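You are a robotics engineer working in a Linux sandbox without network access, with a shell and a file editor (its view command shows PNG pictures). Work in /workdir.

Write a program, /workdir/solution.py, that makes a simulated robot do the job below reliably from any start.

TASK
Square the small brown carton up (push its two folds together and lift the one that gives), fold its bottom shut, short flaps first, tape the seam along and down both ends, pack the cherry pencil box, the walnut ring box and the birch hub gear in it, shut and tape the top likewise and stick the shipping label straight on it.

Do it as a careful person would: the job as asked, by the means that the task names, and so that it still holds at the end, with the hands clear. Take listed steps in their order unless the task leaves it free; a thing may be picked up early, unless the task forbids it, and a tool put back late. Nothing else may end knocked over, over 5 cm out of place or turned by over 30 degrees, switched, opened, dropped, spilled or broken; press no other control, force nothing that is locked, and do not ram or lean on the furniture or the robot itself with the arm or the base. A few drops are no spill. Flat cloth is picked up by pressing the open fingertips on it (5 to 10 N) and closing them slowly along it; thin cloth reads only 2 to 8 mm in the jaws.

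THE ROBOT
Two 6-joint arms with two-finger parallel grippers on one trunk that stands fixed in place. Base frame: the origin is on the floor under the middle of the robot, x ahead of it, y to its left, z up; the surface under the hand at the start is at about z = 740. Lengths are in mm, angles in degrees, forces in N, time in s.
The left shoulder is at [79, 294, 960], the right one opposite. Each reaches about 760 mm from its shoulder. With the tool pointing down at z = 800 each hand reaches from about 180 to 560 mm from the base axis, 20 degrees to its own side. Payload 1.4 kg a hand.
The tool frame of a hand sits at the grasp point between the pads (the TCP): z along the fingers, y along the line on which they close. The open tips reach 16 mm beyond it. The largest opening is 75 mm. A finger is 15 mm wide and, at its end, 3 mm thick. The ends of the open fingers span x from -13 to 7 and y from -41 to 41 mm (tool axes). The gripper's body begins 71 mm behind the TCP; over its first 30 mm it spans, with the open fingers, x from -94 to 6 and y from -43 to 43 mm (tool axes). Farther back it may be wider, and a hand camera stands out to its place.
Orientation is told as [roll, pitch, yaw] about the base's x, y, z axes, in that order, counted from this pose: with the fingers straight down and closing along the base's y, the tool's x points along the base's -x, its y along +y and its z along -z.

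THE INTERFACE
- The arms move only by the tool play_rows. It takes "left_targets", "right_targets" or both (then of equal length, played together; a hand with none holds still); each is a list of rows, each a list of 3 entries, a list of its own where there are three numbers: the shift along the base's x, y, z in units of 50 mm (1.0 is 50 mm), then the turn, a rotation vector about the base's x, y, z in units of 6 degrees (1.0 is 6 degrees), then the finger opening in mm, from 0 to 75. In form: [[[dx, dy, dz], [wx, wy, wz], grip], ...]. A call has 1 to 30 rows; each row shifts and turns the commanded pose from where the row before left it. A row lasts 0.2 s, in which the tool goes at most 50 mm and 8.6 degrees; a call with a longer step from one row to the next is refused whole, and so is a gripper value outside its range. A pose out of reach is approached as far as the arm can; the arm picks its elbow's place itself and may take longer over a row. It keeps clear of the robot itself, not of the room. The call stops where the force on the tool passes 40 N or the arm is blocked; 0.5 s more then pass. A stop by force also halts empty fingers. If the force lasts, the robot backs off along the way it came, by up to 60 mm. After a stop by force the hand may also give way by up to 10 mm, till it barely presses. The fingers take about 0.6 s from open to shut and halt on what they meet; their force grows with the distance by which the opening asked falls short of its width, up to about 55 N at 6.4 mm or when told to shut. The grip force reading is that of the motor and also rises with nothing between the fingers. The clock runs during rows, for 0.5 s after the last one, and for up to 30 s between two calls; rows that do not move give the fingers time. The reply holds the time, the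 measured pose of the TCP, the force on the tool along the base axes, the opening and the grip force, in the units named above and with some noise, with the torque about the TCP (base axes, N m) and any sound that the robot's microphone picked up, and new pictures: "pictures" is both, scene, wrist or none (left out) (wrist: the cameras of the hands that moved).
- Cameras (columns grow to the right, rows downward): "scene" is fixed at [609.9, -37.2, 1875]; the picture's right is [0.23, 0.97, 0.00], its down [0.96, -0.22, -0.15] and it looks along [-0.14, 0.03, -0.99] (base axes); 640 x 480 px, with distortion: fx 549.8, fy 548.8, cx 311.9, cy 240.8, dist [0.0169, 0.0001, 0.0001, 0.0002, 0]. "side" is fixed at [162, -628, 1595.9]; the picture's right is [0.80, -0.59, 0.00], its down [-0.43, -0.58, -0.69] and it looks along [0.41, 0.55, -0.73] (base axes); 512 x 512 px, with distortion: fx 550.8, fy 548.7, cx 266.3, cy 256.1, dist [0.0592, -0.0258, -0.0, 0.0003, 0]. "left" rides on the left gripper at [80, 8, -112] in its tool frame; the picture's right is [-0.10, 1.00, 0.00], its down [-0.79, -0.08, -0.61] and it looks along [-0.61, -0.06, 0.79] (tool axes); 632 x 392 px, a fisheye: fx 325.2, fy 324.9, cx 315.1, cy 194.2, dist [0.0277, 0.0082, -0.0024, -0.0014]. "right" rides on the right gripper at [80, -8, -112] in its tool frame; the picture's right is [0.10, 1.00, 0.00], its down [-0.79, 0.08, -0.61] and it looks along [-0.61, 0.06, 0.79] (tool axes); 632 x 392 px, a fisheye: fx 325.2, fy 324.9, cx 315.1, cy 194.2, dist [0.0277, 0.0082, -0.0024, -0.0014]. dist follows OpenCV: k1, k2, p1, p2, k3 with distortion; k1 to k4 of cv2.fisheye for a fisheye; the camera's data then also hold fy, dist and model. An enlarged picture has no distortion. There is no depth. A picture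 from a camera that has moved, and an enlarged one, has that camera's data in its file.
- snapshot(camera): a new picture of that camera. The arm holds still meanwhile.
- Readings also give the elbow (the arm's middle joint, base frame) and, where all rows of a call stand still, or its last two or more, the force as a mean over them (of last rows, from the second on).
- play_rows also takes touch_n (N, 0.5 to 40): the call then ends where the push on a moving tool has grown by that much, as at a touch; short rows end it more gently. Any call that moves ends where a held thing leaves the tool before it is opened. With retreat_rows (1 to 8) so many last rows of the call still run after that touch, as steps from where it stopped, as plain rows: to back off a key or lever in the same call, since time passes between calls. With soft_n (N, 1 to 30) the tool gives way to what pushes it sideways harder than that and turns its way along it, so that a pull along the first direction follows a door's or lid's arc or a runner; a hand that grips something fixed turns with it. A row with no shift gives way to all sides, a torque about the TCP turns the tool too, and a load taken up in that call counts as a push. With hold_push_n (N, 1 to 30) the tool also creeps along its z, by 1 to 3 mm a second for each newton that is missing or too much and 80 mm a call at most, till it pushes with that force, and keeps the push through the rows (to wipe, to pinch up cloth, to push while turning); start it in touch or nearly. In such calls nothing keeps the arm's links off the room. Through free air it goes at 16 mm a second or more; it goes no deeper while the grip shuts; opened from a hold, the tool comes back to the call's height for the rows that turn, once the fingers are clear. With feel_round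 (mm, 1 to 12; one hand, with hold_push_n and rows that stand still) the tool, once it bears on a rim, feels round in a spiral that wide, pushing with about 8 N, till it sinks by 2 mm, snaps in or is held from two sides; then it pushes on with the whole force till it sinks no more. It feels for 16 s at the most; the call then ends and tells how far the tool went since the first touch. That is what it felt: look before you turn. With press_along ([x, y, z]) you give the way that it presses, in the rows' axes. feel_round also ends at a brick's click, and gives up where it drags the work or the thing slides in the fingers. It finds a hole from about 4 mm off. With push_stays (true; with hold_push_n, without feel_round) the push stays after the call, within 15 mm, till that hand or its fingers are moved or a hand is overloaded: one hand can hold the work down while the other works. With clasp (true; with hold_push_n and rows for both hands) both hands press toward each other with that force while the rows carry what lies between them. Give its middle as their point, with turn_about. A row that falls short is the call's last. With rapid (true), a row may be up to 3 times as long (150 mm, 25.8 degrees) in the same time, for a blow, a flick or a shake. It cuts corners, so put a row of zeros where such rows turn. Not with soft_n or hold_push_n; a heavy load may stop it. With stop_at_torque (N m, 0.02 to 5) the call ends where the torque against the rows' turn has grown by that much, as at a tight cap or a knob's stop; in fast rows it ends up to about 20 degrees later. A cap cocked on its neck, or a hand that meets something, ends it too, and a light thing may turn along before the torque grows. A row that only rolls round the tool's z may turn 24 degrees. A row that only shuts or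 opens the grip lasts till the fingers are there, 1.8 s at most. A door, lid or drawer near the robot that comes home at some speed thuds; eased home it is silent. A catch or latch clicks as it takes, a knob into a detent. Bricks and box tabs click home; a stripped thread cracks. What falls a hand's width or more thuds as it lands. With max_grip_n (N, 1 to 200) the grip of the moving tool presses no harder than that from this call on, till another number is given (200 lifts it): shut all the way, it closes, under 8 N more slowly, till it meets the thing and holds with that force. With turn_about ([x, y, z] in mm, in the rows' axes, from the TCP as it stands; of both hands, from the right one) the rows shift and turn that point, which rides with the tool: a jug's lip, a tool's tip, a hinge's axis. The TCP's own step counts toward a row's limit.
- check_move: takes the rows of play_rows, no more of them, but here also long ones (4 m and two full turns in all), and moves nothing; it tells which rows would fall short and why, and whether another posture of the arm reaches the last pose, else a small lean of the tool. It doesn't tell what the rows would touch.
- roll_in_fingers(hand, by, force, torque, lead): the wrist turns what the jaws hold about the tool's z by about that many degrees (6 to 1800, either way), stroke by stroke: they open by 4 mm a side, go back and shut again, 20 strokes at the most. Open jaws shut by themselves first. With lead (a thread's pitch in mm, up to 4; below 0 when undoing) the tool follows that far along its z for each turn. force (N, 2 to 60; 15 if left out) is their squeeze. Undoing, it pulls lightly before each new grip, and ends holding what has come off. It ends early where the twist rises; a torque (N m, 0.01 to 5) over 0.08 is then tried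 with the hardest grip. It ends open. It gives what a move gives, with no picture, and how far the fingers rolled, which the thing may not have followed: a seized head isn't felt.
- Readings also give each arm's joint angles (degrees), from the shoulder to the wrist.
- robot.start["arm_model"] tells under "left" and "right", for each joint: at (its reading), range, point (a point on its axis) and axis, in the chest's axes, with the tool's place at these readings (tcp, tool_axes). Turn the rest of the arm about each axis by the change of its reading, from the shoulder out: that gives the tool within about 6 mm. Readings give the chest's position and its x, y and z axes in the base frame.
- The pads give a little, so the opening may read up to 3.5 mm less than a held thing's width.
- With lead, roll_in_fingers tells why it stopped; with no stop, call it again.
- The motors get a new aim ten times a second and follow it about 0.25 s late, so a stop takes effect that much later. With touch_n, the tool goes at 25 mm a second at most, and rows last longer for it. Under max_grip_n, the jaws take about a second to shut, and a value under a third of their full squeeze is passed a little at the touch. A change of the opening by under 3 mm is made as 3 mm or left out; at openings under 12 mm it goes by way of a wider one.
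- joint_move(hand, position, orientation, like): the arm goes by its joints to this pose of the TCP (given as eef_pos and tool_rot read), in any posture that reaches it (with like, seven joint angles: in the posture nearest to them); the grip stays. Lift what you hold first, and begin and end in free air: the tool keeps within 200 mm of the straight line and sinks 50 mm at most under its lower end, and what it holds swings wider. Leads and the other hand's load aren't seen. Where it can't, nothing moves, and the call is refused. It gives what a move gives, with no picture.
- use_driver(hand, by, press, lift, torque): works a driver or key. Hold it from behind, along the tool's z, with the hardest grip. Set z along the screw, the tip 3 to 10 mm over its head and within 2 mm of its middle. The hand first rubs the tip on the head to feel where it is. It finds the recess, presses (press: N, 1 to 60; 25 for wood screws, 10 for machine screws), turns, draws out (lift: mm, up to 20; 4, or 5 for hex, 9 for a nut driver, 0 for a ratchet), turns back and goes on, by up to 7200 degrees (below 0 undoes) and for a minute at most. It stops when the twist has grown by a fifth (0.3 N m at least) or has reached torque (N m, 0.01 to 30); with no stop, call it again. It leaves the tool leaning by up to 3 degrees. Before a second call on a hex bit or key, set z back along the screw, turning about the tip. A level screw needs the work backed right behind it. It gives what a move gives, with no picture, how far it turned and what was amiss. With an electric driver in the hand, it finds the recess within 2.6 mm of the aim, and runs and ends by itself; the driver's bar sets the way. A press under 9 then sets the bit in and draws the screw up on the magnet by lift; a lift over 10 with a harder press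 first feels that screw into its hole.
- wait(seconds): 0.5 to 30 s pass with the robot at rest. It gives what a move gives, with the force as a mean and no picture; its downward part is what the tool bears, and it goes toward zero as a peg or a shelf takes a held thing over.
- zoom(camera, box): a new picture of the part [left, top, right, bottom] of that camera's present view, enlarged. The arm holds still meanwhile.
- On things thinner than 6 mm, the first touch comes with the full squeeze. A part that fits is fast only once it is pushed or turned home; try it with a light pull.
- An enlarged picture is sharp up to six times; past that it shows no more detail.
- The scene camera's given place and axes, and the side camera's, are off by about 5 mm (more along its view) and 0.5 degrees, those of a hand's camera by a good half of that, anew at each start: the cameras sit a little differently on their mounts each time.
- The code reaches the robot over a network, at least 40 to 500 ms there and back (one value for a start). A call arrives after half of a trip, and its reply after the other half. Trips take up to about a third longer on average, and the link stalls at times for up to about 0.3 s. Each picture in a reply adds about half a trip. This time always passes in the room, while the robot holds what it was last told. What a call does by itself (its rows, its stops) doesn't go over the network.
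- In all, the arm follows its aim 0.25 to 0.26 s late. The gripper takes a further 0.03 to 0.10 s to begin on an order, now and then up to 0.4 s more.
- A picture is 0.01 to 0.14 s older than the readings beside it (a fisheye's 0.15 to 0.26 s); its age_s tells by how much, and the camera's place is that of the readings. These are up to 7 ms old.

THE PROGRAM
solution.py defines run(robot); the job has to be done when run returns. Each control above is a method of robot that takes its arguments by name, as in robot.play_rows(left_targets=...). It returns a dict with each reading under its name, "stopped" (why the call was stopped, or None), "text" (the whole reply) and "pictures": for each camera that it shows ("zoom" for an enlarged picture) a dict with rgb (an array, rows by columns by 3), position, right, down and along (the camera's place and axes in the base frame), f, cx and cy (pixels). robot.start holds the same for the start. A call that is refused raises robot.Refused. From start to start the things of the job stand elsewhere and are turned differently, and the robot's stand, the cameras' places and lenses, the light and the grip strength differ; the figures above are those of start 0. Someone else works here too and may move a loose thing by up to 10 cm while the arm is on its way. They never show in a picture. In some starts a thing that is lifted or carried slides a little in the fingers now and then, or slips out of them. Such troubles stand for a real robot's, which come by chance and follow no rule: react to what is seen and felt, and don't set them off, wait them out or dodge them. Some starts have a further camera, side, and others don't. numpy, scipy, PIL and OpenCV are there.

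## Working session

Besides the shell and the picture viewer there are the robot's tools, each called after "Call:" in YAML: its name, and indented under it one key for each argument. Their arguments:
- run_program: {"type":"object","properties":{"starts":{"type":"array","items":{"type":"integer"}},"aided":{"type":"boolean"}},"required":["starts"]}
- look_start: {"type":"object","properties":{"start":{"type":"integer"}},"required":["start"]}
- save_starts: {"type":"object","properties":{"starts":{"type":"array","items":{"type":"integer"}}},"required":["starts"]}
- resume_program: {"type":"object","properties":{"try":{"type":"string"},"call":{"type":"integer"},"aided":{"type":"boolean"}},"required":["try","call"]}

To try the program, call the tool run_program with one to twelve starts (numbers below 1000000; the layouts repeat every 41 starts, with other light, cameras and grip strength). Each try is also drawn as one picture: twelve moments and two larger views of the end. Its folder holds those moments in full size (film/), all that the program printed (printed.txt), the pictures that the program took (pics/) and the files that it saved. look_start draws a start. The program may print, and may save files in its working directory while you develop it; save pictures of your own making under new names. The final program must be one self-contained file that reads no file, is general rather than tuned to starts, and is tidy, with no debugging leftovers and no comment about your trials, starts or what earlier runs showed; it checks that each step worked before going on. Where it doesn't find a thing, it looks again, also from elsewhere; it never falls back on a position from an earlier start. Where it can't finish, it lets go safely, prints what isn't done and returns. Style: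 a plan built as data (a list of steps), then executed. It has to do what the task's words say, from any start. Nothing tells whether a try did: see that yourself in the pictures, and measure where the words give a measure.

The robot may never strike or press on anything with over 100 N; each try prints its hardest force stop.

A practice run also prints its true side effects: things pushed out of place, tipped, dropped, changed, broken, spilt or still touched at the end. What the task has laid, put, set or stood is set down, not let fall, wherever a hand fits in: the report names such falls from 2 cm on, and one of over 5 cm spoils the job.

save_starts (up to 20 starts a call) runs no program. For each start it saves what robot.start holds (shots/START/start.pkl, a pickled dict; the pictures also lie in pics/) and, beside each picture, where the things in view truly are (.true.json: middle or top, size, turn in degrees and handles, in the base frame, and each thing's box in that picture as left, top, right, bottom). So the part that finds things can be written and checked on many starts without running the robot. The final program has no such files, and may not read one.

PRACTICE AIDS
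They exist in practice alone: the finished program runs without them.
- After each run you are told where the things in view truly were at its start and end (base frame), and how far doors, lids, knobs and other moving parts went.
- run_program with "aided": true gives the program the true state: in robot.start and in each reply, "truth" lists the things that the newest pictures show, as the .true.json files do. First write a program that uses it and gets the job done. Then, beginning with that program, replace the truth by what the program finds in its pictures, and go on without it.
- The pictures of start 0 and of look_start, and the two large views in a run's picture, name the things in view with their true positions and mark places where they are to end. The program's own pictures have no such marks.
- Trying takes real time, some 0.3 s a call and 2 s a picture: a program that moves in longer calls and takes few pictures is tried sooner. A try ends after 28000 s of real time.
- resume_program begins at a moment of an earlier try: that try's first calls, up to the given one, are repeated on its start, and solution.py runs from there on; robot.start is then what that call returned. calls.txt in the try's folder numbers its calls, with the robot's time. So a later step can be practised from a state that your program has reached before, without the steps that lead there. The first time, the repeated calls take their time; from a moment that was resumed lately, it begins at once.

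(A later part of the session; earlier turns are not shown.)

View /workdir/dev/t.png

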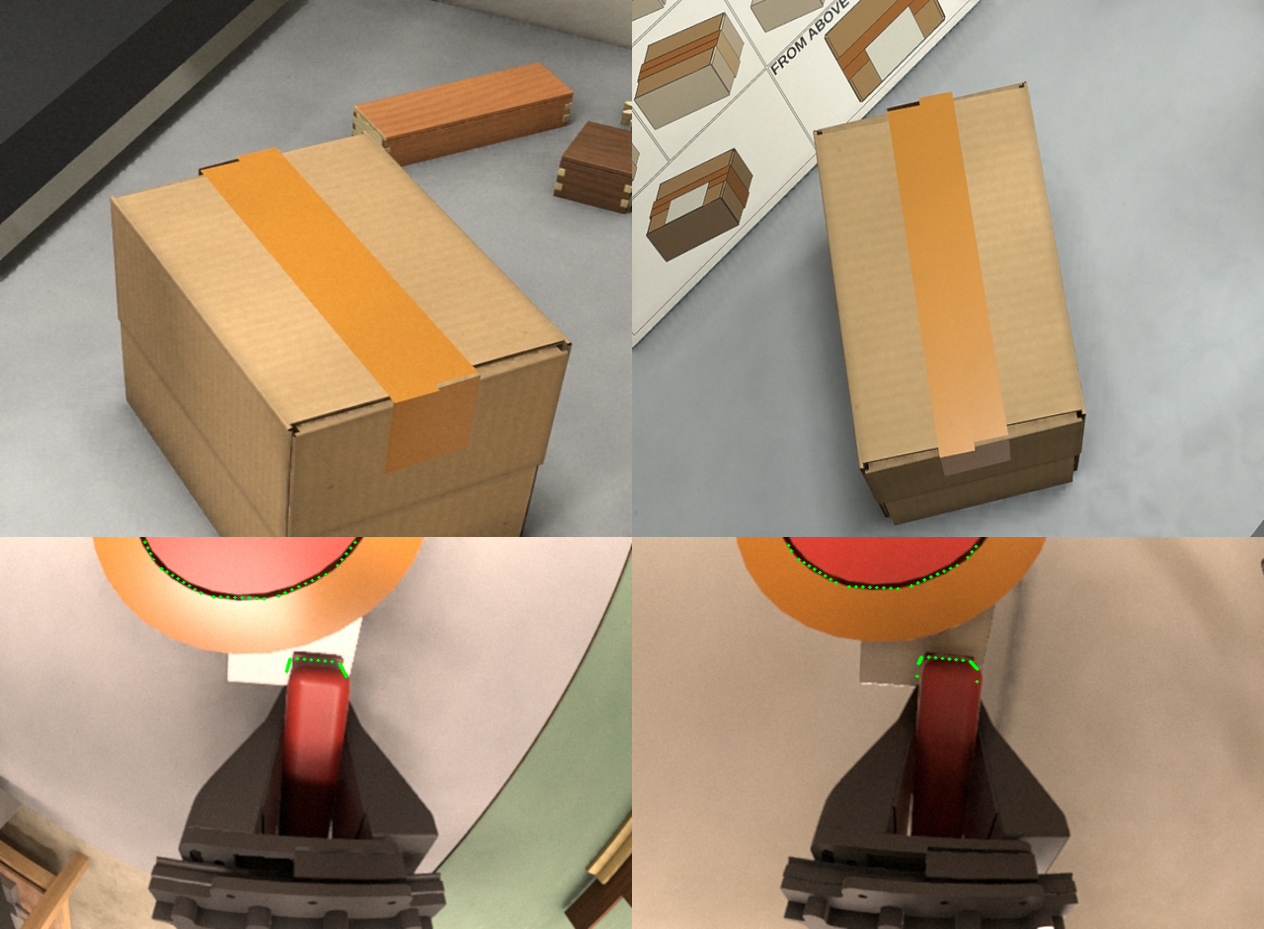

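```bash
cd /workdir; cat dev/e.py; cat src/i_turn.py; cat src/m_plan.py; wc -l src/*
```

```text
def trial(job, pivot, force, high, speed, steps):
    def cl(height, rolls, aside):
        def place(box): return vec(*box.at(0, aside)[:2], box.yaw)
        held = place(job.box)
        job.move(10, **pivots(held, height, rolls, 15)); job.rig.settle(*HANDS)
        job.move(5, **pivots(held, height, rolls)); job.move(rows=5, **pivots(held, height, rolls, force=force)); return held
    start = cl(FLAP + HEIGHT + BOARD - pivot, (0, 12), 5); job.hung('clasp')
    for h, rolls, f in steps:
        job.move(speed, 4, **pivots(start, h, rolls, force=f)); job.hung(f'{h} {rolls}')
    job.move(5, **pivots(start, pivot - 3, (30, 45), force=force - 1)); job.hung('down')
def exp(robot):
    r = which(robot, ('092_start53', 370), ('092_start50', 348))
    if r[1] == 370:
        j = DevJob(robot, r); j.rig.verbose = True
        trial(j, 86, 10, 140, 12, [(140, (10, 20), 10), (140, (45, 48), 10), (140, (25, 60), 9), (140, (45, 40), 9), (140, (30, 50), 9)])
    else:
        j = DevJob(robot, r); j.rig.verbose = True
        for a in (take_gun, start_tape, tape_top, tape_left_end, cut_tape, lay_gun_down, check_shut): a(j)
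        j.rig.dlook('side', j.box.at(), 330, 'end'); j.rig.dlook('scene', j.box.at(), 330, 'end')

# ----------------------------------------------------------------------------- turning the carton over

TURNING = 415, 15, -85                                  # where the carton is turned over and packed
PIVOT = 95.0                                            # from the taped bottom to the line about which it swings
TIP_CORNERS = vec(*itertools.product((-5.5, 5.5), (-1.5, 1.5), (-1.5,)))


def pivots(place, height, rolls, out=0, force=0):
    """A corner of each hand's shut fingertips on an end of the carton; the hands are rolled about the line between them."""
    u, w, poses = heading(place[2]), heading(place[2] + 90), {}
    for hand, roll, toward, twist in zip(HANDS, rolls, (45, 34), (0, 25)):
        inward = SIDE[hand] * u
        R = turn(roll * u) @ aim(tan(toward) * inward - Z, -w) @ turn(twist * Z)
        corner = max(TIP_CORNERS @ R.T, key=inward.dot)
        poses[hand] = At(vec(*place[:2], TABLE + height) - (LENGTH / 2 + BOARD + 2 + out) * inward - corner, R, 0, force * inward)
    return poses


def clasp(job, height, rolls, aside=0):
    """Takes the carton between the fingertips, so far aside from the middle of its ends."""
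    def place(box):
        return vec(*box.at(0, aside)[:2], box.yaw)

    held = place(job.approach(lambda box: pivots(place(box), height + 25, rolls, 32), shear=2))
    job.move(10, **pivots(held, height, rolls, 15))
    job.rig.settle(*HANDS)
    job.move(5, **pivots(held, height, rolls))
    job.move(rows=5, **pivots(held, height, rolls, force=6.5)); job.rig.show('clasp'); job.rig.seen()
    return held


def unclasp(job, height, rolls):
    job.move(5, **pivots(TURNING, height - 3, rolls, force=5.5)); job.rig.show('down'); job.rig.seen()
    job.move(rows=5, **pivots(TURNING, height, rolls))
    job.move(10, **together(pivots(TURNING, height + 3, rolls, 15), pivots(TURNING, height + 20, rolls, 35)))


def bring_to_turning(job):
    if job.box.stance == ON_FLAPS and (np.abs(job.box.numbers[:3] - TURNING) > (25, 25, 8)).any():
        start = clasp(job, 120, (-3, 62))
        job.move(10, 4, **together(*(pivots(start + t * (TURNING - start), 131, rolls, force=6.5)
                                     for t, rolls in ((0, (-3, 62)), (0.5, (0, 50)), (1, (0, 35))))))
        job.rig.show('there'); job.rig.seen()
        unclasp(job, 120, (0, 35))
        job.box = job.box.but(**dict(zip(NUMBERS, TURNING)))


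def turn_over(job):
    """Lifts the carton between two fingertips near its open rim, so that its taped bottom swings down by its weight."""
    if job.box.stance == UPRIGHT:
        return
    start = clasp(job, FLAP + HEIGHT + BOARD - PIVOT, (0, 12), 5)
    job.move(20, 5, **together(pivots(start, 150, (10, 20), force=6.5), pivots(TURNING, 160, (45, 48), force=6.5)))
    job.rig.show('up'); job.rig.seen()
    job.move(spin=3, **together(*(pivots(TURNING, 150, rolls, force=5.5) for rolls in ((25, 60), (45, 40), (25, 55), (35, 45)))))
    job.rig.show('hanging'); job.rig.seen()
    unclasp(job, PIVOT, (30, 45))
    job.box = Box((*TURNING, 90, 0, 0, 0, 0), UPRIGHT)
    job.find_box(*HANDS, free=HANDS, shear=3, left=5, right=5)

# ----------------------------------------------------------------------------- the plan

def choose_places(job):
    """Within what the arms can reach, where to open the carton and where to shut it, clear of the things that stay."""
    def roomiest(balls, liked, xs, ys, dislike):
        places = np.array([(x, y, liked[2]) for x in xs for y in ys], float)
        return places[np.argmax(np.minimum(job.room(np.array(balls), places), 35) - norm((places - liked) * dislike))]

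    fingers = [(x, y, z, r) for x in (-205, 205) for y, z, r in ((0, 15, 15), (20, 55, 25), (70, 80, 20), (50, 110, 45))]
    job.opening_place = roomiest([*FLAT_CARTON.balls, *fingers], (435, -50, -85), range(410, 436, 5), range(-100, 61, 10), (0.3, 0.05, 0))
    corners = [(x, y, z, 3) for x in (-113, 113) for y in (-78, -40, 0, 40, 78) for z in (3, 70)]
    gun = [(147, y, 54, 14) for y in (-20, 20)] + [(206, 0, 160, 60)]
    job.spot = roomiest(corners + gun, (432, -55, WORK_YAW), range(402, 443, 5), range(-75, -34, 5), (0.4, 0.4, 0))[:2]


class Step:
    """Actions that are tried again from the first if one of them fails."""

    def __init__(self, text, *actions, tries=3):
        self.text, self.actions, self.tries = text, actions, tries


def shutting(end):
    return [Step(f'fold the {end} shut, short flaps first, and start the tape',
                 shift_box, fold_short_flaps, trap_short_flaps, fold_near_flap, hold_long_flaps, take_gun, start_tape, tries=4),
            Step(f"tape the {end}'s seam along and down both ends", tape_top, tape_left_end, cut_tape, tries=1),
            Step('lay the tape gun down', lay_gun_down),
            Step(f'see that the {end} stays shut', check_shut)]


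PLAN = [Step('find the table', find_table),
        Step('find the things on it', survey),
        Step('choose the places of work', choose_places, Job.study_box),
        Step('move the goods out of the way', make_room),
        Step('open the flat carton', open_flat, tries=5),
        Step('stand it bottom up', stand_on_flaps),
        Step('square it up', square_up),
        *(Step(f'crease the {flap} short flap', partial(crease_short_flap, flap=flap)) for flap in (RIGHT, LEFT)),
        Step('turn the tape gun for the taping', turn_gun),
        *shutting('bottom'),
        Step('turn the carton over', bring_to_turning, turn_over, tries=1),
        *(Step(f'pack the {thing.name}', partial(pack, thing=thing)) for thing in PACKING),
        *shutting('top'),
        Step('put the tape gun back', return_gun),
        Step('take the label off the feeder', take_label),
        Step('lay the label on the carton', lay_label),
        Step('press the label down', press_label),
        Step('draw the hands clear', lambda job: job.park(*HANDS))]

LET_GO = [dict(zip(NUMBERS[4:], angles)) for angles in            # how the flaps come to rest when the shutting is broken off
          ((24, 24, 0, 0), (55, 55, 0, 0), (88, 55, 0, 0), (88, 86, 0, 30), (88, 88, 25, 33), (88, 88, 48, 33), (88, 88, 48, 48))]


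def back_off(job, hand):
    """Lets go and draws the hand clear; what it carries is put back."""
    arm = job.arms[hand]
    job.move(rows=3, **{hand: At(arm.now.p, push=STILL)})
    if job.held and job.held.hand == hand and holds_it(job, job.held):
        job.move(10, **{hand: raised(arm.goal, np.clip(TABLE + 200 - arm.goal.p[2], 20, 190))})
        put(job, job.held, job.taken[job.held.thing][-1])
    arm.point, arm.load, arm.cargo = TIP, None, None
    if job.rig.gap(hand, arm.q, arm.grip, job.loose()) < 30:
        job.move(rows=3, **{hand: At(grip=min(75, arm.width + 25 * (arm.width > 1.2)))})
        ways = [raised(backed(arm.goal, back), up) for back, up in ((60, 0), (45, 25), (25, 50), (0, 60))]
        spare = [min(arm.leeway(at), job.rig.gap(hand, arm.joints(at), arm.grip, []) - 20, 0) for at in ways]
        job.move(15, **{hand: ways[np.argmax(spare)]})


def let_go_of_all(job):
    """Frees and parks both hands, as far as that can be done."""
    for action in (back_off, Job.park):
        for hand in (RIGHT, LEFT):
            try:
                action(job, hand)
            except Fault as fault:
                print(f'The {hand} hand is not clear: {fault}.')
    job.held = None


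def look_again(job):
    for thing in job.taken:
        if thing not in job.places and thing not in job.packed:
            discover(job, thing, look_round(job, {}), {})
    if job.box and job.box.shear > 70 and job.box[RIGHT] > 10:
        job.study_box(looks=1, states=[{}, *LET_GO], shear=4, **dict.fromkeys(NUMBERS[4:], 8))
    elif job.box:
        job.find_box(free=HANDS, shear=5)


def carry_out(job, step):
    for attempt in range(step.tries):
        try:
            if attempt:
                look_again(job)
            for action in step.actions:
                action(job)
            return True
        except Fault as fault:
            print(f'Could not {step.text}: {fault}.')
            let_go_of_all(job)
    return False


def run(robot):
    job = Job(Rig(robot))
    for done, step in enumerate(PLAN):
        if not carry_out(job, step):
            print('Not done: ' + '; '.join(step.text for step in PLAN[done:]) + '.')
            return
    print('The carton is packed, taped and labelled.')
   179 src/a_geom.py
    50 src/a_solid.py
   288 src/b_rig.py
   333 src/c_view.py
    62 src/d_box.py
    55 src/d_things.py
   267 src/e_job.py
    81 src/e_survey.py
   161 src/f_form.py
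   189 src/g_flaps.py
   172 src/h_tape.py
    60 src/i_turn.py
    93 src/j_pack.py
   108 src/k_label.py
   111 src/m_plan.py
  2209 total
```

```bash
cd /workdir; cat src/b_rig.py; cat src/e_job.py
```

```text
# ----------------------------------------------------------------------------- motion

STICTION = vec(0.33, 0.4, 0.15, 1.05, 1.0, 0.78)    # degrees by which an unloaded joint trails its command
DRAG = vec(0.1, 0.13, 0.18, 0.35, 0.2, 0.2)         # and so many more for each N m on it
SAG = vec(0, 0, -0.27, 0, 0, 0)
STIFFNESS = vec(80, 80, 80, 10, 10, 10)             # N m per radian
FLEX = vec(0.1, 0.03, 0.06, 0.35, 0.2, 0.2)         # degrees per N m that the motors do not read
LEAD, WIND = 64, 31.5                               # a command more mm ahead of a free hand, or degrees of any, counts as blocked
RATES = vec(1.6, 1.3, 1.0, 0.9, 0.9, 0.6)           # how much of the tool's speed each joint takes up


class Fault(Exception):
    """A step did not work out."""


class At:
    """A waypoint: the arm's working point at p, tool axes R, the opening, and the force and moment to exert."""

    def __init__(self, p=None, R=None, grip=None, push=None, twist=(0, 0, 0)):
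        self.p, self.R, self.grip = p, R, grip
        self.push = push if push is None or len(push) == 6 else np.r_[push, twist]

    def after(self, last):
        return At(*(old if new is None else new for new, old in
                    zip((self.p, self.R, self.grip, self.push), (last.p, last.R, last.grip, last.push))))

    def toward(self, end, t):
        return At(self.p + t * (end.p - self.p), turn(t * turn_of(end.R @ self.R.T)) @ self.R,
                  end.grip, self.push + t * (end.push - self.push))


class Arm:
    """One arm: what it reads, where it truly is, and the command that gets its soft joints to a waypoint.

    Its error holds joint offsets, passing joint offsets, a shift of its foot, a shift of its hand
    and a turn of its camera; the pictures tell what they are."""

    DOUBT = np.r_[0.6, 0.7, 0.7, 2.8, 1.8, 1.8, [0.12] * 3, [0.25] * 3, [3] * 6, [0.25] * 3]

    def __init__(self, name, reply):
        self.name, self.point, self.load, self.cargo = name, TIP, None, None
        self.error = np.zeros(21)
        self.read(reply)
        self.grip = min(75.0, self.width)
        self.resync()

    def doubt(self):
        """The error's covariance before any picture: joint offsets hardly show at a hand that points down."""
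        tcp, _, origins, axes = forward(self.name, inverse(self.name, vec(400, 280 * SIDE[self.name], 800), DOWN))
        root = np.diag(self.DOUBT)
        root[12:15, :6] = -0.85 * np.radians(np.cross(axes, tcp - origins)).T * self.DOUBT[:6]
        return root @ root.T

    def read(self, reply):
        R = Rotation.from_euler('xyz', reply[self.name + '_tool_rot'], degrees=True).as_matrix() @ DOWN
        self.reading = np.array(reply[self.name + '_eef_pos'], float), R
        self.width = reply[self.name + '_width']
        self.force = np.array(reply[self.name + '_contact_force'], float)

    def resync(self):
        """After a stop the command is where the arm stopped; since then it has sagged under its load."""
        q = inverse(self.name, *self.reading)
        own, exerted = self.torques(q, np.zeros(6))
        sag, friction = np.degrees(exerted / STIFFNESS), STICTION + DRAG * np.abs(own - exerted)
        self.lag, self.trim, self.give = np.clip(-sag, -friction, friction), np.zeros(6), FLEX * (own - exerted)
        self.sent = forward(self.name, q + sag + self.lag)[:2] if self.load else self.reading
        self.q, self.push = self.angles(), np.zeros(6)

    def angles(self, error=None):
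        error = self.error if error is None else error
        return inverse(self.name, *self.reading) + error[:6] + error[6:12] + self.give

    def pose(self, q=None, error=None):
        """The true TCP and tool axes, as the arm stands or at other joint angles."""
        error = self.error if error is None else error
        tcp, R = forward(self.name, self.angles(error) if q is None else q)[:2]
        return tcp + error[12:15] + R @ error[15:18], R

    def at(self, q, push=(0, 0, 0)):
        tcp, R = self.pose(q)
        return At(tcp + R @ self.point, R, self.grip, push)

    @property
    def now(self):
        return self.at(self.angles(), self.push)

    @property
    def goal(self):
        return self.at(self.q, self.push)

    def joints(self, at):
        return inverse(self.name, at.p - at.R @ (self.point + self.error[15:18]) - self.error[12:15], at.R)

    def leeway(self, at):
        return leeway(self.joints(at) - self.error[:6])

    def balls(self):
        balls = arm_balls(self.name, self.q, self.grip)
        return balls if self.cargo is None else np.vstack([balls, placed(self.cargo, *self.pose(self.q))])

    def torques(self, q, push):
        """What the arm's own weight puts on each joint, and what each exerts for the load and the push."""
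        tcp, R, origins, axes = forward(self.name, q)

        def moment(force, p):
            return np.cross(axes, p - origins) @ force / 1000

        own = moment(-8 * Z, tcp + R @ vec(-35, 0, -105))
        own += sum(moment(-weight * Z, origins[k]) * (np.arange(6) < k) for k, weight in ((2, 12), (3, 7), (4, 4)))
        exerted = moment(push[:3], tcp + R @ self.point) + axes @ push[3:]
        if self.load:
            exerted += moment(self.load[0] * Z, tcp + R @ self.load[1])
        return own, exerted

    def command(self, at):
        """The pose to command so that the arm arrives at this waypoint and exerts its push."""
        q = self.joints(at)
        own, exerted = self.torques(q, at.push)
        exerted /= max(1, norm(np.degrees(exerted / STIFFNESS) @ forward(self.name, q)[3]) / (WIND - 2))
        friction = STICTION + DRAG * np.abs(own - exerted)
        self.lag, self.give = np.clip(self.lag + 8 * (q - self.q), -friction, friction), FLEX * (own - exerted)
        self.q, self.grip, self.push = q, at.grip, at.push
        q = q - self.error[:6] - self.error[6:12] - self.give
        leads = SAG + np.degrees(exerted / STIFFNESS) + np.linspace(1, 0, 6)[:, None] * (self.lag + self.trim)
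        tcp, R = forward(self.name, np.clip(q + leads, LIMITS[:, 0], LIMITS[:, 1]))[:2]
        k = np.argmin(np.maximum(norm(tcp - forward(self.name, q)[0]), LEAD)) if norm(at.push[:3]) < 11 else 0
        return tcp[k], R[k]

    def believe(self, error):
        self.q = self.q + (error - self.error)[:12].reshape(2, 6).sum(0)
        self.error = error


class Rig:
    """Both arms and the cameras."""

    def __init__(self, robot):
        self.robot, self.reply, self.rested, self.heard = robot, robot.start, True, set()
        self.arms = {hand: Arm(hand, robot.start) for hand in HANDS}
        self.left, self.right = self.arms[LEFT], self.arms[RIGHT]

    def call(self, control, **arguments):
        try:
            self.reply = getattr(self.robot, control)(**arguments)
        except self.robot.Refused as refusal:
            raise Fault(f'{control} was refused: {refusal}')
        for arm in self.arms.values():
            if arm.name + '_eef_pos' in self.reply:
                arm.read(self.reply)
        self.heard.update(re.findall(r'\w+', ' '.join(re.findall('heard:(.*)', self.reply['text']))))
        return self.reply

    def rest(self):
        """Lets the arms creep to a stop."""
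        if not self.rested:
            self.call('wait', seconds=0.7)
        self.rested = True

    def move(self, speed=30, spin=6, rows=1, **legs):
        """Straight moves through waypoints, given by hand name; two hands keep step leg by leg."""
        legs = {hand: leg if isinstance(leg, list) else [leg] for hand, leg in legs.items()}
        last = {hand: self.arms[hand].goal for hand in legs}
        paths = {hand: [] for hand in legs}
        for k in range(max(map(len, legs.values()))):
            ends = {hand: (leg[k] if k < len(leg) else At()).after(last[hand]) for hand, leg in legs.items()}
            n = int(np.ceil(max(max(rows, norm(ends[hand].p - last[hand].p) / speed,
                                    norm(turn_of(ends[hand].R @ last[hand].R.T)) / spin) for hand in legs)))
            for hand in legs:
                paths[hand] += [last[hand].toward(ends[hand], (i + 1) / n) for i in range(n)]
            last = ends
        self.play(paths)

    def commands(self, paths):
        """The poses to command, row by row, beginning with the present ones."""
        poses = {hand: [self.arms[hand].sent] for hand in paths}
        for hand in paths:
            self.arms[hand].q = self.arms[hand].angles()
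        for points in zip(*paths.values()):
            steps = {hand: (poses[hand][-1], self.arms[hand].command(at)) for hand, at in zip(paths, points)}
            n = int(max(max(norm(b[0] - a[0]) / 49, norm(turn_of(b[1] @ a[1].T)) / 8.5) for a, b in steps.values())) + 1
            for hand, (a, b) in steps.items():
                poses[hand] += [(*between(a, b, (k + 1) / n), float(self.arms[hand].grip)) for k in range(n)]
        return poses

    def play(self, paths, retry=True):
        """Plays one waypoint a row. A move that is cut short is a fault, unless it was merely blocked at its very end."""
        for hand, path in paths.items():
            if min(map(self.arms[hand].leeway, path)) < -3:
                raise Fault(f'the {hand} arm cannot reach there')
        poses, self.rested = self.commands(paths), False
        goals = {hand: arm.goal for hand, arm in self.arms.items()}
        for k in range(0, len(next(iter(poses.values()))) - 1, 30):
            part = {hand: rows[k:k + 31] for hand, rows in poses.items()}
            reply = self.call('play_rows', pictures='none', **{
                hand + '_targets': [[((b[0] - a[0]) / 50).tolist(), (turn_of(b[1] @ a[1].T) / 6).tolist(), b[2]]
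                                    for a, b in zip(rows, rows[1:])] for hand, rows in part.items()})
            if reply['stopped']:
                for arm in self.arms.values():
                    arm.resync()
                if retry and 'blocked' in reply['stopped'] and all(norm(self.arms[hand].now.p - goals[hand].p) < 35 for hand in paths):
                    gentler = {hand: At(push=at.push * min(1, 14 / (norm(at.push[:3]) + 1e-6))).after(at) for hand, at in goals.items()}
                    return self.play({hand: [self.arms[hand].goal.toward(at, t) for t in (0.5, 1, 1)] for hand, at in gentler.items()}, False)
                raise Fault(f"the move was cut short: {reply['stopped']}")
            short = re.search(r'(left|right) hand out of reach.*?row (\d+).*?short by ([\d.]+) mm and ([\d.]+)', reply['text'])
            for hand, rows in part.items():
                a, b = rows[int(short[2]) - 1:][:2] if short else rows[-2:]
                missing = max(float(short[3]) / (norm(b[0] - a[0]) + 1), float(short[4]) / 9) if short and short[1] == hand else 0
                self.arms[hand].sent = between(a, b, max(1 - missing, 0))
            if short:
                for hand in paths:
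                    self.arms[hand].q = self.arms[hand].angles()
                raise Fault(f'the {short[1]} arm cannot reach there')

    def settle(self, *hands, within=2.0):
        """Works off what friction and sag have left of the last move, for hands that touch nothing."""
        for _ in range(3):
            self.rest()
            off = [self.arms[hand] for hand in hands if norm(self.arms[hand].now.p - self.arms[hand].goal.p) > within]
            for arm in off:
                short = arm.q - arm.angles()
                arm.trim = np.clip(arm.trim + np.where(short * arm.lag > 0, short, 0), -5, 5)
            if off:
                self.move(**{arm.name: At() for arm in off})

    def glide(self, spin=8, **corners):
        """Moves by the joints, through the given joint angles."""
        paths = {}
        for hand, (qs, grip) in corners.items():
            arm = self.arms[hand]
            paths[hand] = [At(grip=grip).after(arm.at(q)) for q in joint_path([arm.q, *qs], spin)]
        n = max(map(len, paths.values()))
        self.play({hand: path + path[-1:] * (n - len(path)) for hand, path in paths.items()})

    def gap(self, hand, q, opening, blocks):
        """How far the arm, and what it carries, is from everything else at these joint angles."""
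        arm = self.arms[hand]
        balls = arm_balls(hand, q, opening)
        if arm.cargo is not None:
            balls = np.concatenate([balls, placed(arm.cargo, *forward(hand, q)[:2])], -2)
        joints = forward(hand, q)[2]
        ahead = ((joints[..., 4, :] - joints[..., 0, :]) * unit(joints[..., 1, :] - joints[..., 0, :])).sum(-1)
        gaps = [(balls[..., 2] - balls[..., 3]).min(-1) - TABLE, gap_to_trunk(balls), ahead - 60,
                gap_between(balls, self.arms[OTHER[hand]].balls())] + [block.gap(balls) for block in blocks]
        return np.min(gaps, 0)

    def route(self, hand, end, opening, blocks, margin=30):
        """Joint angles to pass through, so as to reach the end with room to spare."""
        start = self.arms[hand].q
        ends = self.gap(hand, np.array([start, end]), opening, blocks)
        random = np.random.default_rng(0)
        routes = [[start, end]]
        for wide in np.linspace(0.15, 1, 400):
            hub = (start + end) / 2 + wide * (random.normal(size=6) * (25, 20, 25, 30, 25, 30) + (-10, -25, -20, 15, 0, 0))
            a, b = random.uniform(0.4, 1, 2)
            vias = [q + t * (hub - (start + end) / 2) + t * random.uniform() * ((start + end) / 2 - q)
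                    for q, t in ((start, a), (end, b))]
            routes.append([start, *np.clip(vias, LIMITS[:, 0] + 8, LIMITS[:, 1] - 8), end])
        best, spare = None, -np.inf
        for route in sorted(routes, key=lambda r: np.abs(np.diff(r, axis=0) * RATES).max(1).sum()):
            q = joint_path(route, 5)
            need = np.minimum(margin, np.minimum(ends[0] + 0.5 * np.abs((q - start) * RATES).max(1),
                                                 ends[1] + 0.5 * np.abs((q - end) * RATES).max(1)) - 3)
            left = (self.gap(hand, q, opening, blocks) - need).min()
            if left > spare:
                best, spare = route[1:], left
            if left >= 0:
                break
        if spare < -margin / 2:
            raise Fault(f'the {hand} arm finds no free way')
        return best

    def travel(self, hand, to, blocks=(), spin=8):
        """Through free air to a waypoint, or to joint angles."""
        arm = self.arms[hand]
        end, grip = (arm.joints(to), arm.grip if to.grip is None else to.grip) if isinstance(to, At) else (to, arm.grip)
        self.eyes.forget(hand)
        arm.trim = np.zeros(6)
        self.glide(spin, **{hand: (self.route(hand, end, max(grip, arm.grip), blocks), grip)})


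def between(a, b, t):
    return a[0] + t * (b[0] - a[0]), turn(t * turn_of(b[1] @ a[1].T)) @ a[1]


def joint_path(corners, step):
    return np.vstack([np.linspace(a, b, int(np.abs((b - a) * RATES).max() / step) + 2)[1:]
                      for a, b in zip(corners, corners[1:])])

# ----------------------------------------------------------------------------- the workplace

PARKED = vec(-10, -25, 110, 55, 90, 0)
WORK_YAW = -39.0                                        # the carton's heading at which both arms reach all they must


def together(*poses):
    """Waypoints by hand, from a row of poses of both hands."""
    return {hand: [pose[hand] for pose in poses] for hand in poses[0]}


def backed(at, by, grip=None):
    """The same pose, drawn back along the fingers."""
    return At(at.p - by * at.R[:, 2], at.R, at.grip if grip is None else grip, STILL)


def raised(at, by, grip=None):
    return At(at.p + by * Z, at.R, at.grip if grip is None else grip, STILL)


def distinct(places, apart=12):
    return [place for k, place in enumerate(places) if all(norm(place - other) > apart for other in places[:k])]


class Job:
    """The robot and what it knows of the things on the table."""

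    def __init__(self, rig):
        self.rig, self.eyes, self.arms = rig, rig.eyes, rig.arms
        self.move, self.left, self.right = rig.move, rig.left, rig.right
        self.table = self.box = self.opening_place = self.spot = self.setting = self.label = self.held = None
        self.places, self.taken, self.packed = {}, {}, []

    def things(self, *without):
        return [block for thing, place in self.places.items() if thing not in without for block in thing.blocks(place)]

    def loose(self, *without):
        return self.things(*without) + (self.box.plates() if self.box else [])

    def walls(self):
        return [] if self.table is None else set_down(WALLS, *self.table)

    def blocks(self, *without):
        return self.loose(*without) + self.walls()

    def room(self, balls, places):
        """How far these balls, laid at each of the places, are from the things that must stay where they are."""
        return np.min([block.gap(laid(balls, places)) for block in self.things(*ITEMS)], 0)

    def margin(self, points):
        """How far inside the table's edges these points lie."""
        top = TABLE_TOP.model(self.table)[0]
        return (top.half - np.abs((points - top.c) @ top.axes))[..., :2].min(-1)

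    def ease(self, hand, poses, opening, blocks):
        """How much the arm has to spare in these poses, in its joints and all round; below 0 they will not do."""
        q = np.array([self.arms[hand].joints(at) for at in poses])
        if leeway(q).min() < -3:
            return leeway(q).min() - 50
        balls = arm_balls(hand, q, opening)
        room = [block.gap(balls).min() for block in blocks] + [(balls[:, 4:, 2] - balls[:, 4:, 3]).min() - TABLE + 8]
        return min(leeway(q).min() - 9, gap_to_trunk(balls).min() - 15, 2 * min(room) - 10)

    def go(self, **goals):
        for hand, goal in goals.items():
            self.rig.travel(hand, goal, self.blocks())

    def park(self, *hands):
        self.go(**{hand: PARKED for hand in hands if norm(self.arms[hand].q - PARKED) > 10})

    def look_from_elsewhere(self, hand, target, sights, **options):
        q, sight = self.eyes.vantage(hand, target, self.blocks(), sights, **options)
        self.go(**{hand: q})
        sights.append(sight)
        return self.eyes.look(hand)

    def fit_box(self, views, states=({},), **spread):
        """Fits the carton's outline, in one of these states; the numbers named may be about so far from what is believed."""
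        loose = dict.fromkeys(NUMBERS[4:], 1.5) if self.box.shear > 5 else {}
        spread = {'x': 12, 'y': 12, 'yaw': 5, **loose, **spread}

        def model(numbers):
            return self.box.but(**dict(zip(spread, numbers))).plates()

        guess = np.array([self.box[name] for name in spread])
        turned = [guess + a * (np.arange(len(guess)) == 2) for a in (0, -8, 8, -16, 16, -26, 26)]
        views = [view.without(self.things(PLACARD)) for view in views]
        places = distinct([guess] + [search([self.eyes.updated(view)], model, turned, grid(120, 8))[1] for view in views[:2]])
        guesses = [[state.get(name, value) for name, value in zip(spread, place)] for place in places for state in states]
        found = self.eyes.locate(views, model, guesses, list(spread.values()))
        if found is not None:
            self.box = self.box.but(**dict(zip(spread, found)))
        return found is not None

    def fit_thing(self, views, thing, least=0.55):
        place = self.places[thing]
        turned = [place + (0, 0, a) for a in np.linspace(-45, 45, 13) if abs(a) <= thing.period / 2]
        views = [view.without(self.loose(thing, PLACARD)) for view in views]
        guesses = [place] + [search([self.eyes.updated(view)], thing.model, turned, grid(130, 5), thing.kind, 5)[1] for view in views]
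        found = self.eyes.locate(views, thing.model, distinct(guesses, 6), (10, 10, 6), least, kind=thing.kind)
        if found is not None:
            self.places[thing] = found
        return found is not None

    def seek(self, name, fits, middle, size, hands, free):
        """Looks from above and from these hands until the views fit; the free hands may move for a better look."""
        views, sights = [self.eyes.look(around=middle, size=size)] + [self.eyes.look(hand) for hand in hands], []
        for hand in (*free, *free, None):
            if fits(views):
                return
            if hand:
                views = [self.look_from_elsewhere(hand, middle, sights), self.eyes.look(around=middle, size=size)]
        raise Fault(f'the {name} is not to be seen')

    def find(self, thing, *hands, free=()):
        middle = thing.model(self.places[thing])[0].c
        self.seek(thing.name, lambda views: self.fit_thing(views, thing), middle, thing.span + 240, hands, free)
        return self.places[thing]

    def find_box(self, *hands, free=(), **spread):
        self.seek('carton', lambda views: self.fit_box(views, **spread), self.box.middle, 520, hands, free)
        return self.box

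    def approach(self, poses, **spread):
        """Brings hands to their poses at the carton and looks from there; goes again if it is not where it was."""
        for _ in range(3):
            goals = poses(self.box)
            self.go(**goals)
            again = poses(self.find_box(*goals, **spread))
            if all(norm(again[hand].p - goals[hand].p) < 30 for hand in goals):
                return self.box
        raise Fault('the carton does not stay where it is')

    def study_box(self, hands=HANDS, looks=2, **spread):
        """Looks at the carton from several sides, which also tells where the hands truly are."""
        views, sights = [self.eyes.look(around=self.box.middle, size=520)], []
        for hand in hands:
            for _ in range(looks):
                views.append(self.look_from_elsewhere(hand, self.box.middle, sights))
            self.park(hand)
        if not self.fit_box(views, **spread):
            self.find_box(free=hands, **spread)
        return self.box


# ----------------------------------------------------------------------------- picking and putting

class Hold:
    """A hand's hold on a thing: the fingertips and the tool axes, in the thing's own axes."""

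    def __init__(self, hand, thing, tip, R, width=None, worth=25):
        self.hand, self.thing, self.tip, self.R, self.worth = hand, thing, vec(*tip), R, worth
        self.width = width or thing.width
        self.opening = min(75, self.width + 30)

    def at(self, place, up=0, back=0, grip=None):
        axes = turn(place[2] * Z)
        return backed(At(vec(place[0], place[1], TABLE + up) + axes @ self.tip, axes @ self.R), back, grip)

    def in_hand(self, points):
        return (points - self.tip) @ self.R + TIP

    def slipped(self, shift, spin):
        """This hold after the thing has slid in the fingers, and turned about their pads."""
        pads, back = self.tip - 18 * self.R[:, 2], turn(-spin)
        return Hold(self.hand, self.thing, pads + back @ (self.tip - pads - shift), back @ self.R, self.width)

    def cargo(self):
        return np.c_[self.in_hand(self.thing.balls[:, :3]), self.thing.balls[:, 3]]

    def ease(self, job, place, blocks):
        return job.ease(self.hand, [self.at(place, *offset) for offset in ((0, 0), (25, 70))], self.opening, blocks)


def easiest(job, holds):
    """Of these holds on a thing, the easiest and the thing's place as it counts for that hold; None if none will do."""
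    thing, blocks = holds[0].thing, job.blocks(holds[0].thing)
    ways = [(hold, job.places[thing] + (0, 0, a)) for hold in holds for a in range(0, 360, thing.period)]
    ease = [min(hold.ease(job, place, blocks), hold.worth) for hold, place in ways]
    return ways[np.argmax(ease)] if max(ease) >= 0 else None


def with_room(job, thing, place):
    """A place near this one from which the thing can be lifted straight up."""
    shifts = np.array([shift for shift in grid(30, 5) if norm(shift) <= 30])
    balls = np.concatenate([thing.cover(place + shifts) + (0, 0, up, 0) for up in (0, 25, 50)], -2)
    room = np.min([block.gap(balls) for block in job.things(thing)], 0)
    return place + shifts[np.argmax(np.minimum(room, 14) - 0.2 * norm(shifts))]


def holds_it(job, hold):
    return -5 < job.arms[hold.hand].width - hold.width < 4


def check_hold(job, hold):
    if not holds_it(job, hold):
        raise Fault(f'the {hold.thing.name} is not in the fingers')


def reach_for(job, hold):
    """Brings the open fingers round a thing, looking on the way; false if it is not where it was."""
    hand, thing = hold.hand, hold.thing
    job.go(**{hand: hold.at(job.places[thing], 25, 70, hold.opening)})
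    for speed, offsets in ((15, [(25, 40), (25, 10)]), (8, [(0, 0)])):
        before, q = job.places[thing], job.arms[hand].q
        place = job.find(thing, hand, free=[hand])
        if norm(hold.at(place).p - hold.at(before).p) > 20 or abs(place[2] - before[2]) > 20:
            return False
        if norm(job.arms[hand].q - q) > 15:
            job.go(**{hand: hold.at(place, 25, 70)})
            job.move(15, **{hand: hold.at(place, 25, 10)})
        job.move(speed, **{hand: [hold.at(place, *offset) for offset in offsets]})
        job.rig.settle(hand, within=2.5)
    return True


def grasp(job, *holds):
    """Shuts the fingers on a thing that lies on the table, by one of these holds."""
    thing = holds[0].thing
    for _ in range(6):
        if not (way := easiest(job, holds)):
            raise Fault(f'the {thing.name} is out of reach')
        hold, job.places[thing] = way
        if not reach_for(job, hold):
            continue
        hand, arm = hold.hand, job.arms[hold.hand]
        job.move(rows=5, **{hand: At(grip=0)})
        job.rig.show('grip', [hand])
        if holds_it(job, hold):
            job.held, arm.load, arm.cargo = hold, (thing.weight, hold.in_hand(thing.middle)), hold.cargo()
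            job.taken.setdefault(thing, []).append(job.places.pop(thing))
            return hold
        job.move(rows=3, **{hand: At(grip=hold.opening)})
        job.move(20, **{hand: hold.at(job.places[thing], 25, 70)})
    raise Fault(f'the {thing.name} could not be taken')


def lift(job, hold):
    place = with_room(job, hold.thing, job.taken[hold.thing][-1])
    job.move(15, **{hold.hand: [hold.at(place, 5), hold.at(place, 30), hold.at(place, 50, 60)]})
    check_hold(job, hold)
    return hold


def pick(job, *holds):
    return lift(job, grasp(job, *holds))


def release(job, hold, by):
    arm = job.arms[hold.hand]
    check_hold(job, hold)
    job.held = arm.load = arm.cargo = None
    job.move(rows=2, **{hold.hand: At(push=-1 * Z)})
    job.move(rows=4, **{hold.hand: At(grip=min(75, hold.width + by), push=STILL)})


def put(job, hold, place):
    """Sets what is held down on the table."""
    hand = hold.hand
    job.arms[hand].point = TIP
    job.go(**{hand: hold.at(place, 50, 60)})
    job.move(15, **{hand: [hold.at(place, 30), hold.at(place, 15)]})
    job.move(5, **{hand: hold.at(place)})
    release(job, hold, 30)
    job.move(20, **{hand: hold.at(place, 25, 70)})
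    job.places[hold.thing] = np.array(place, float)
```

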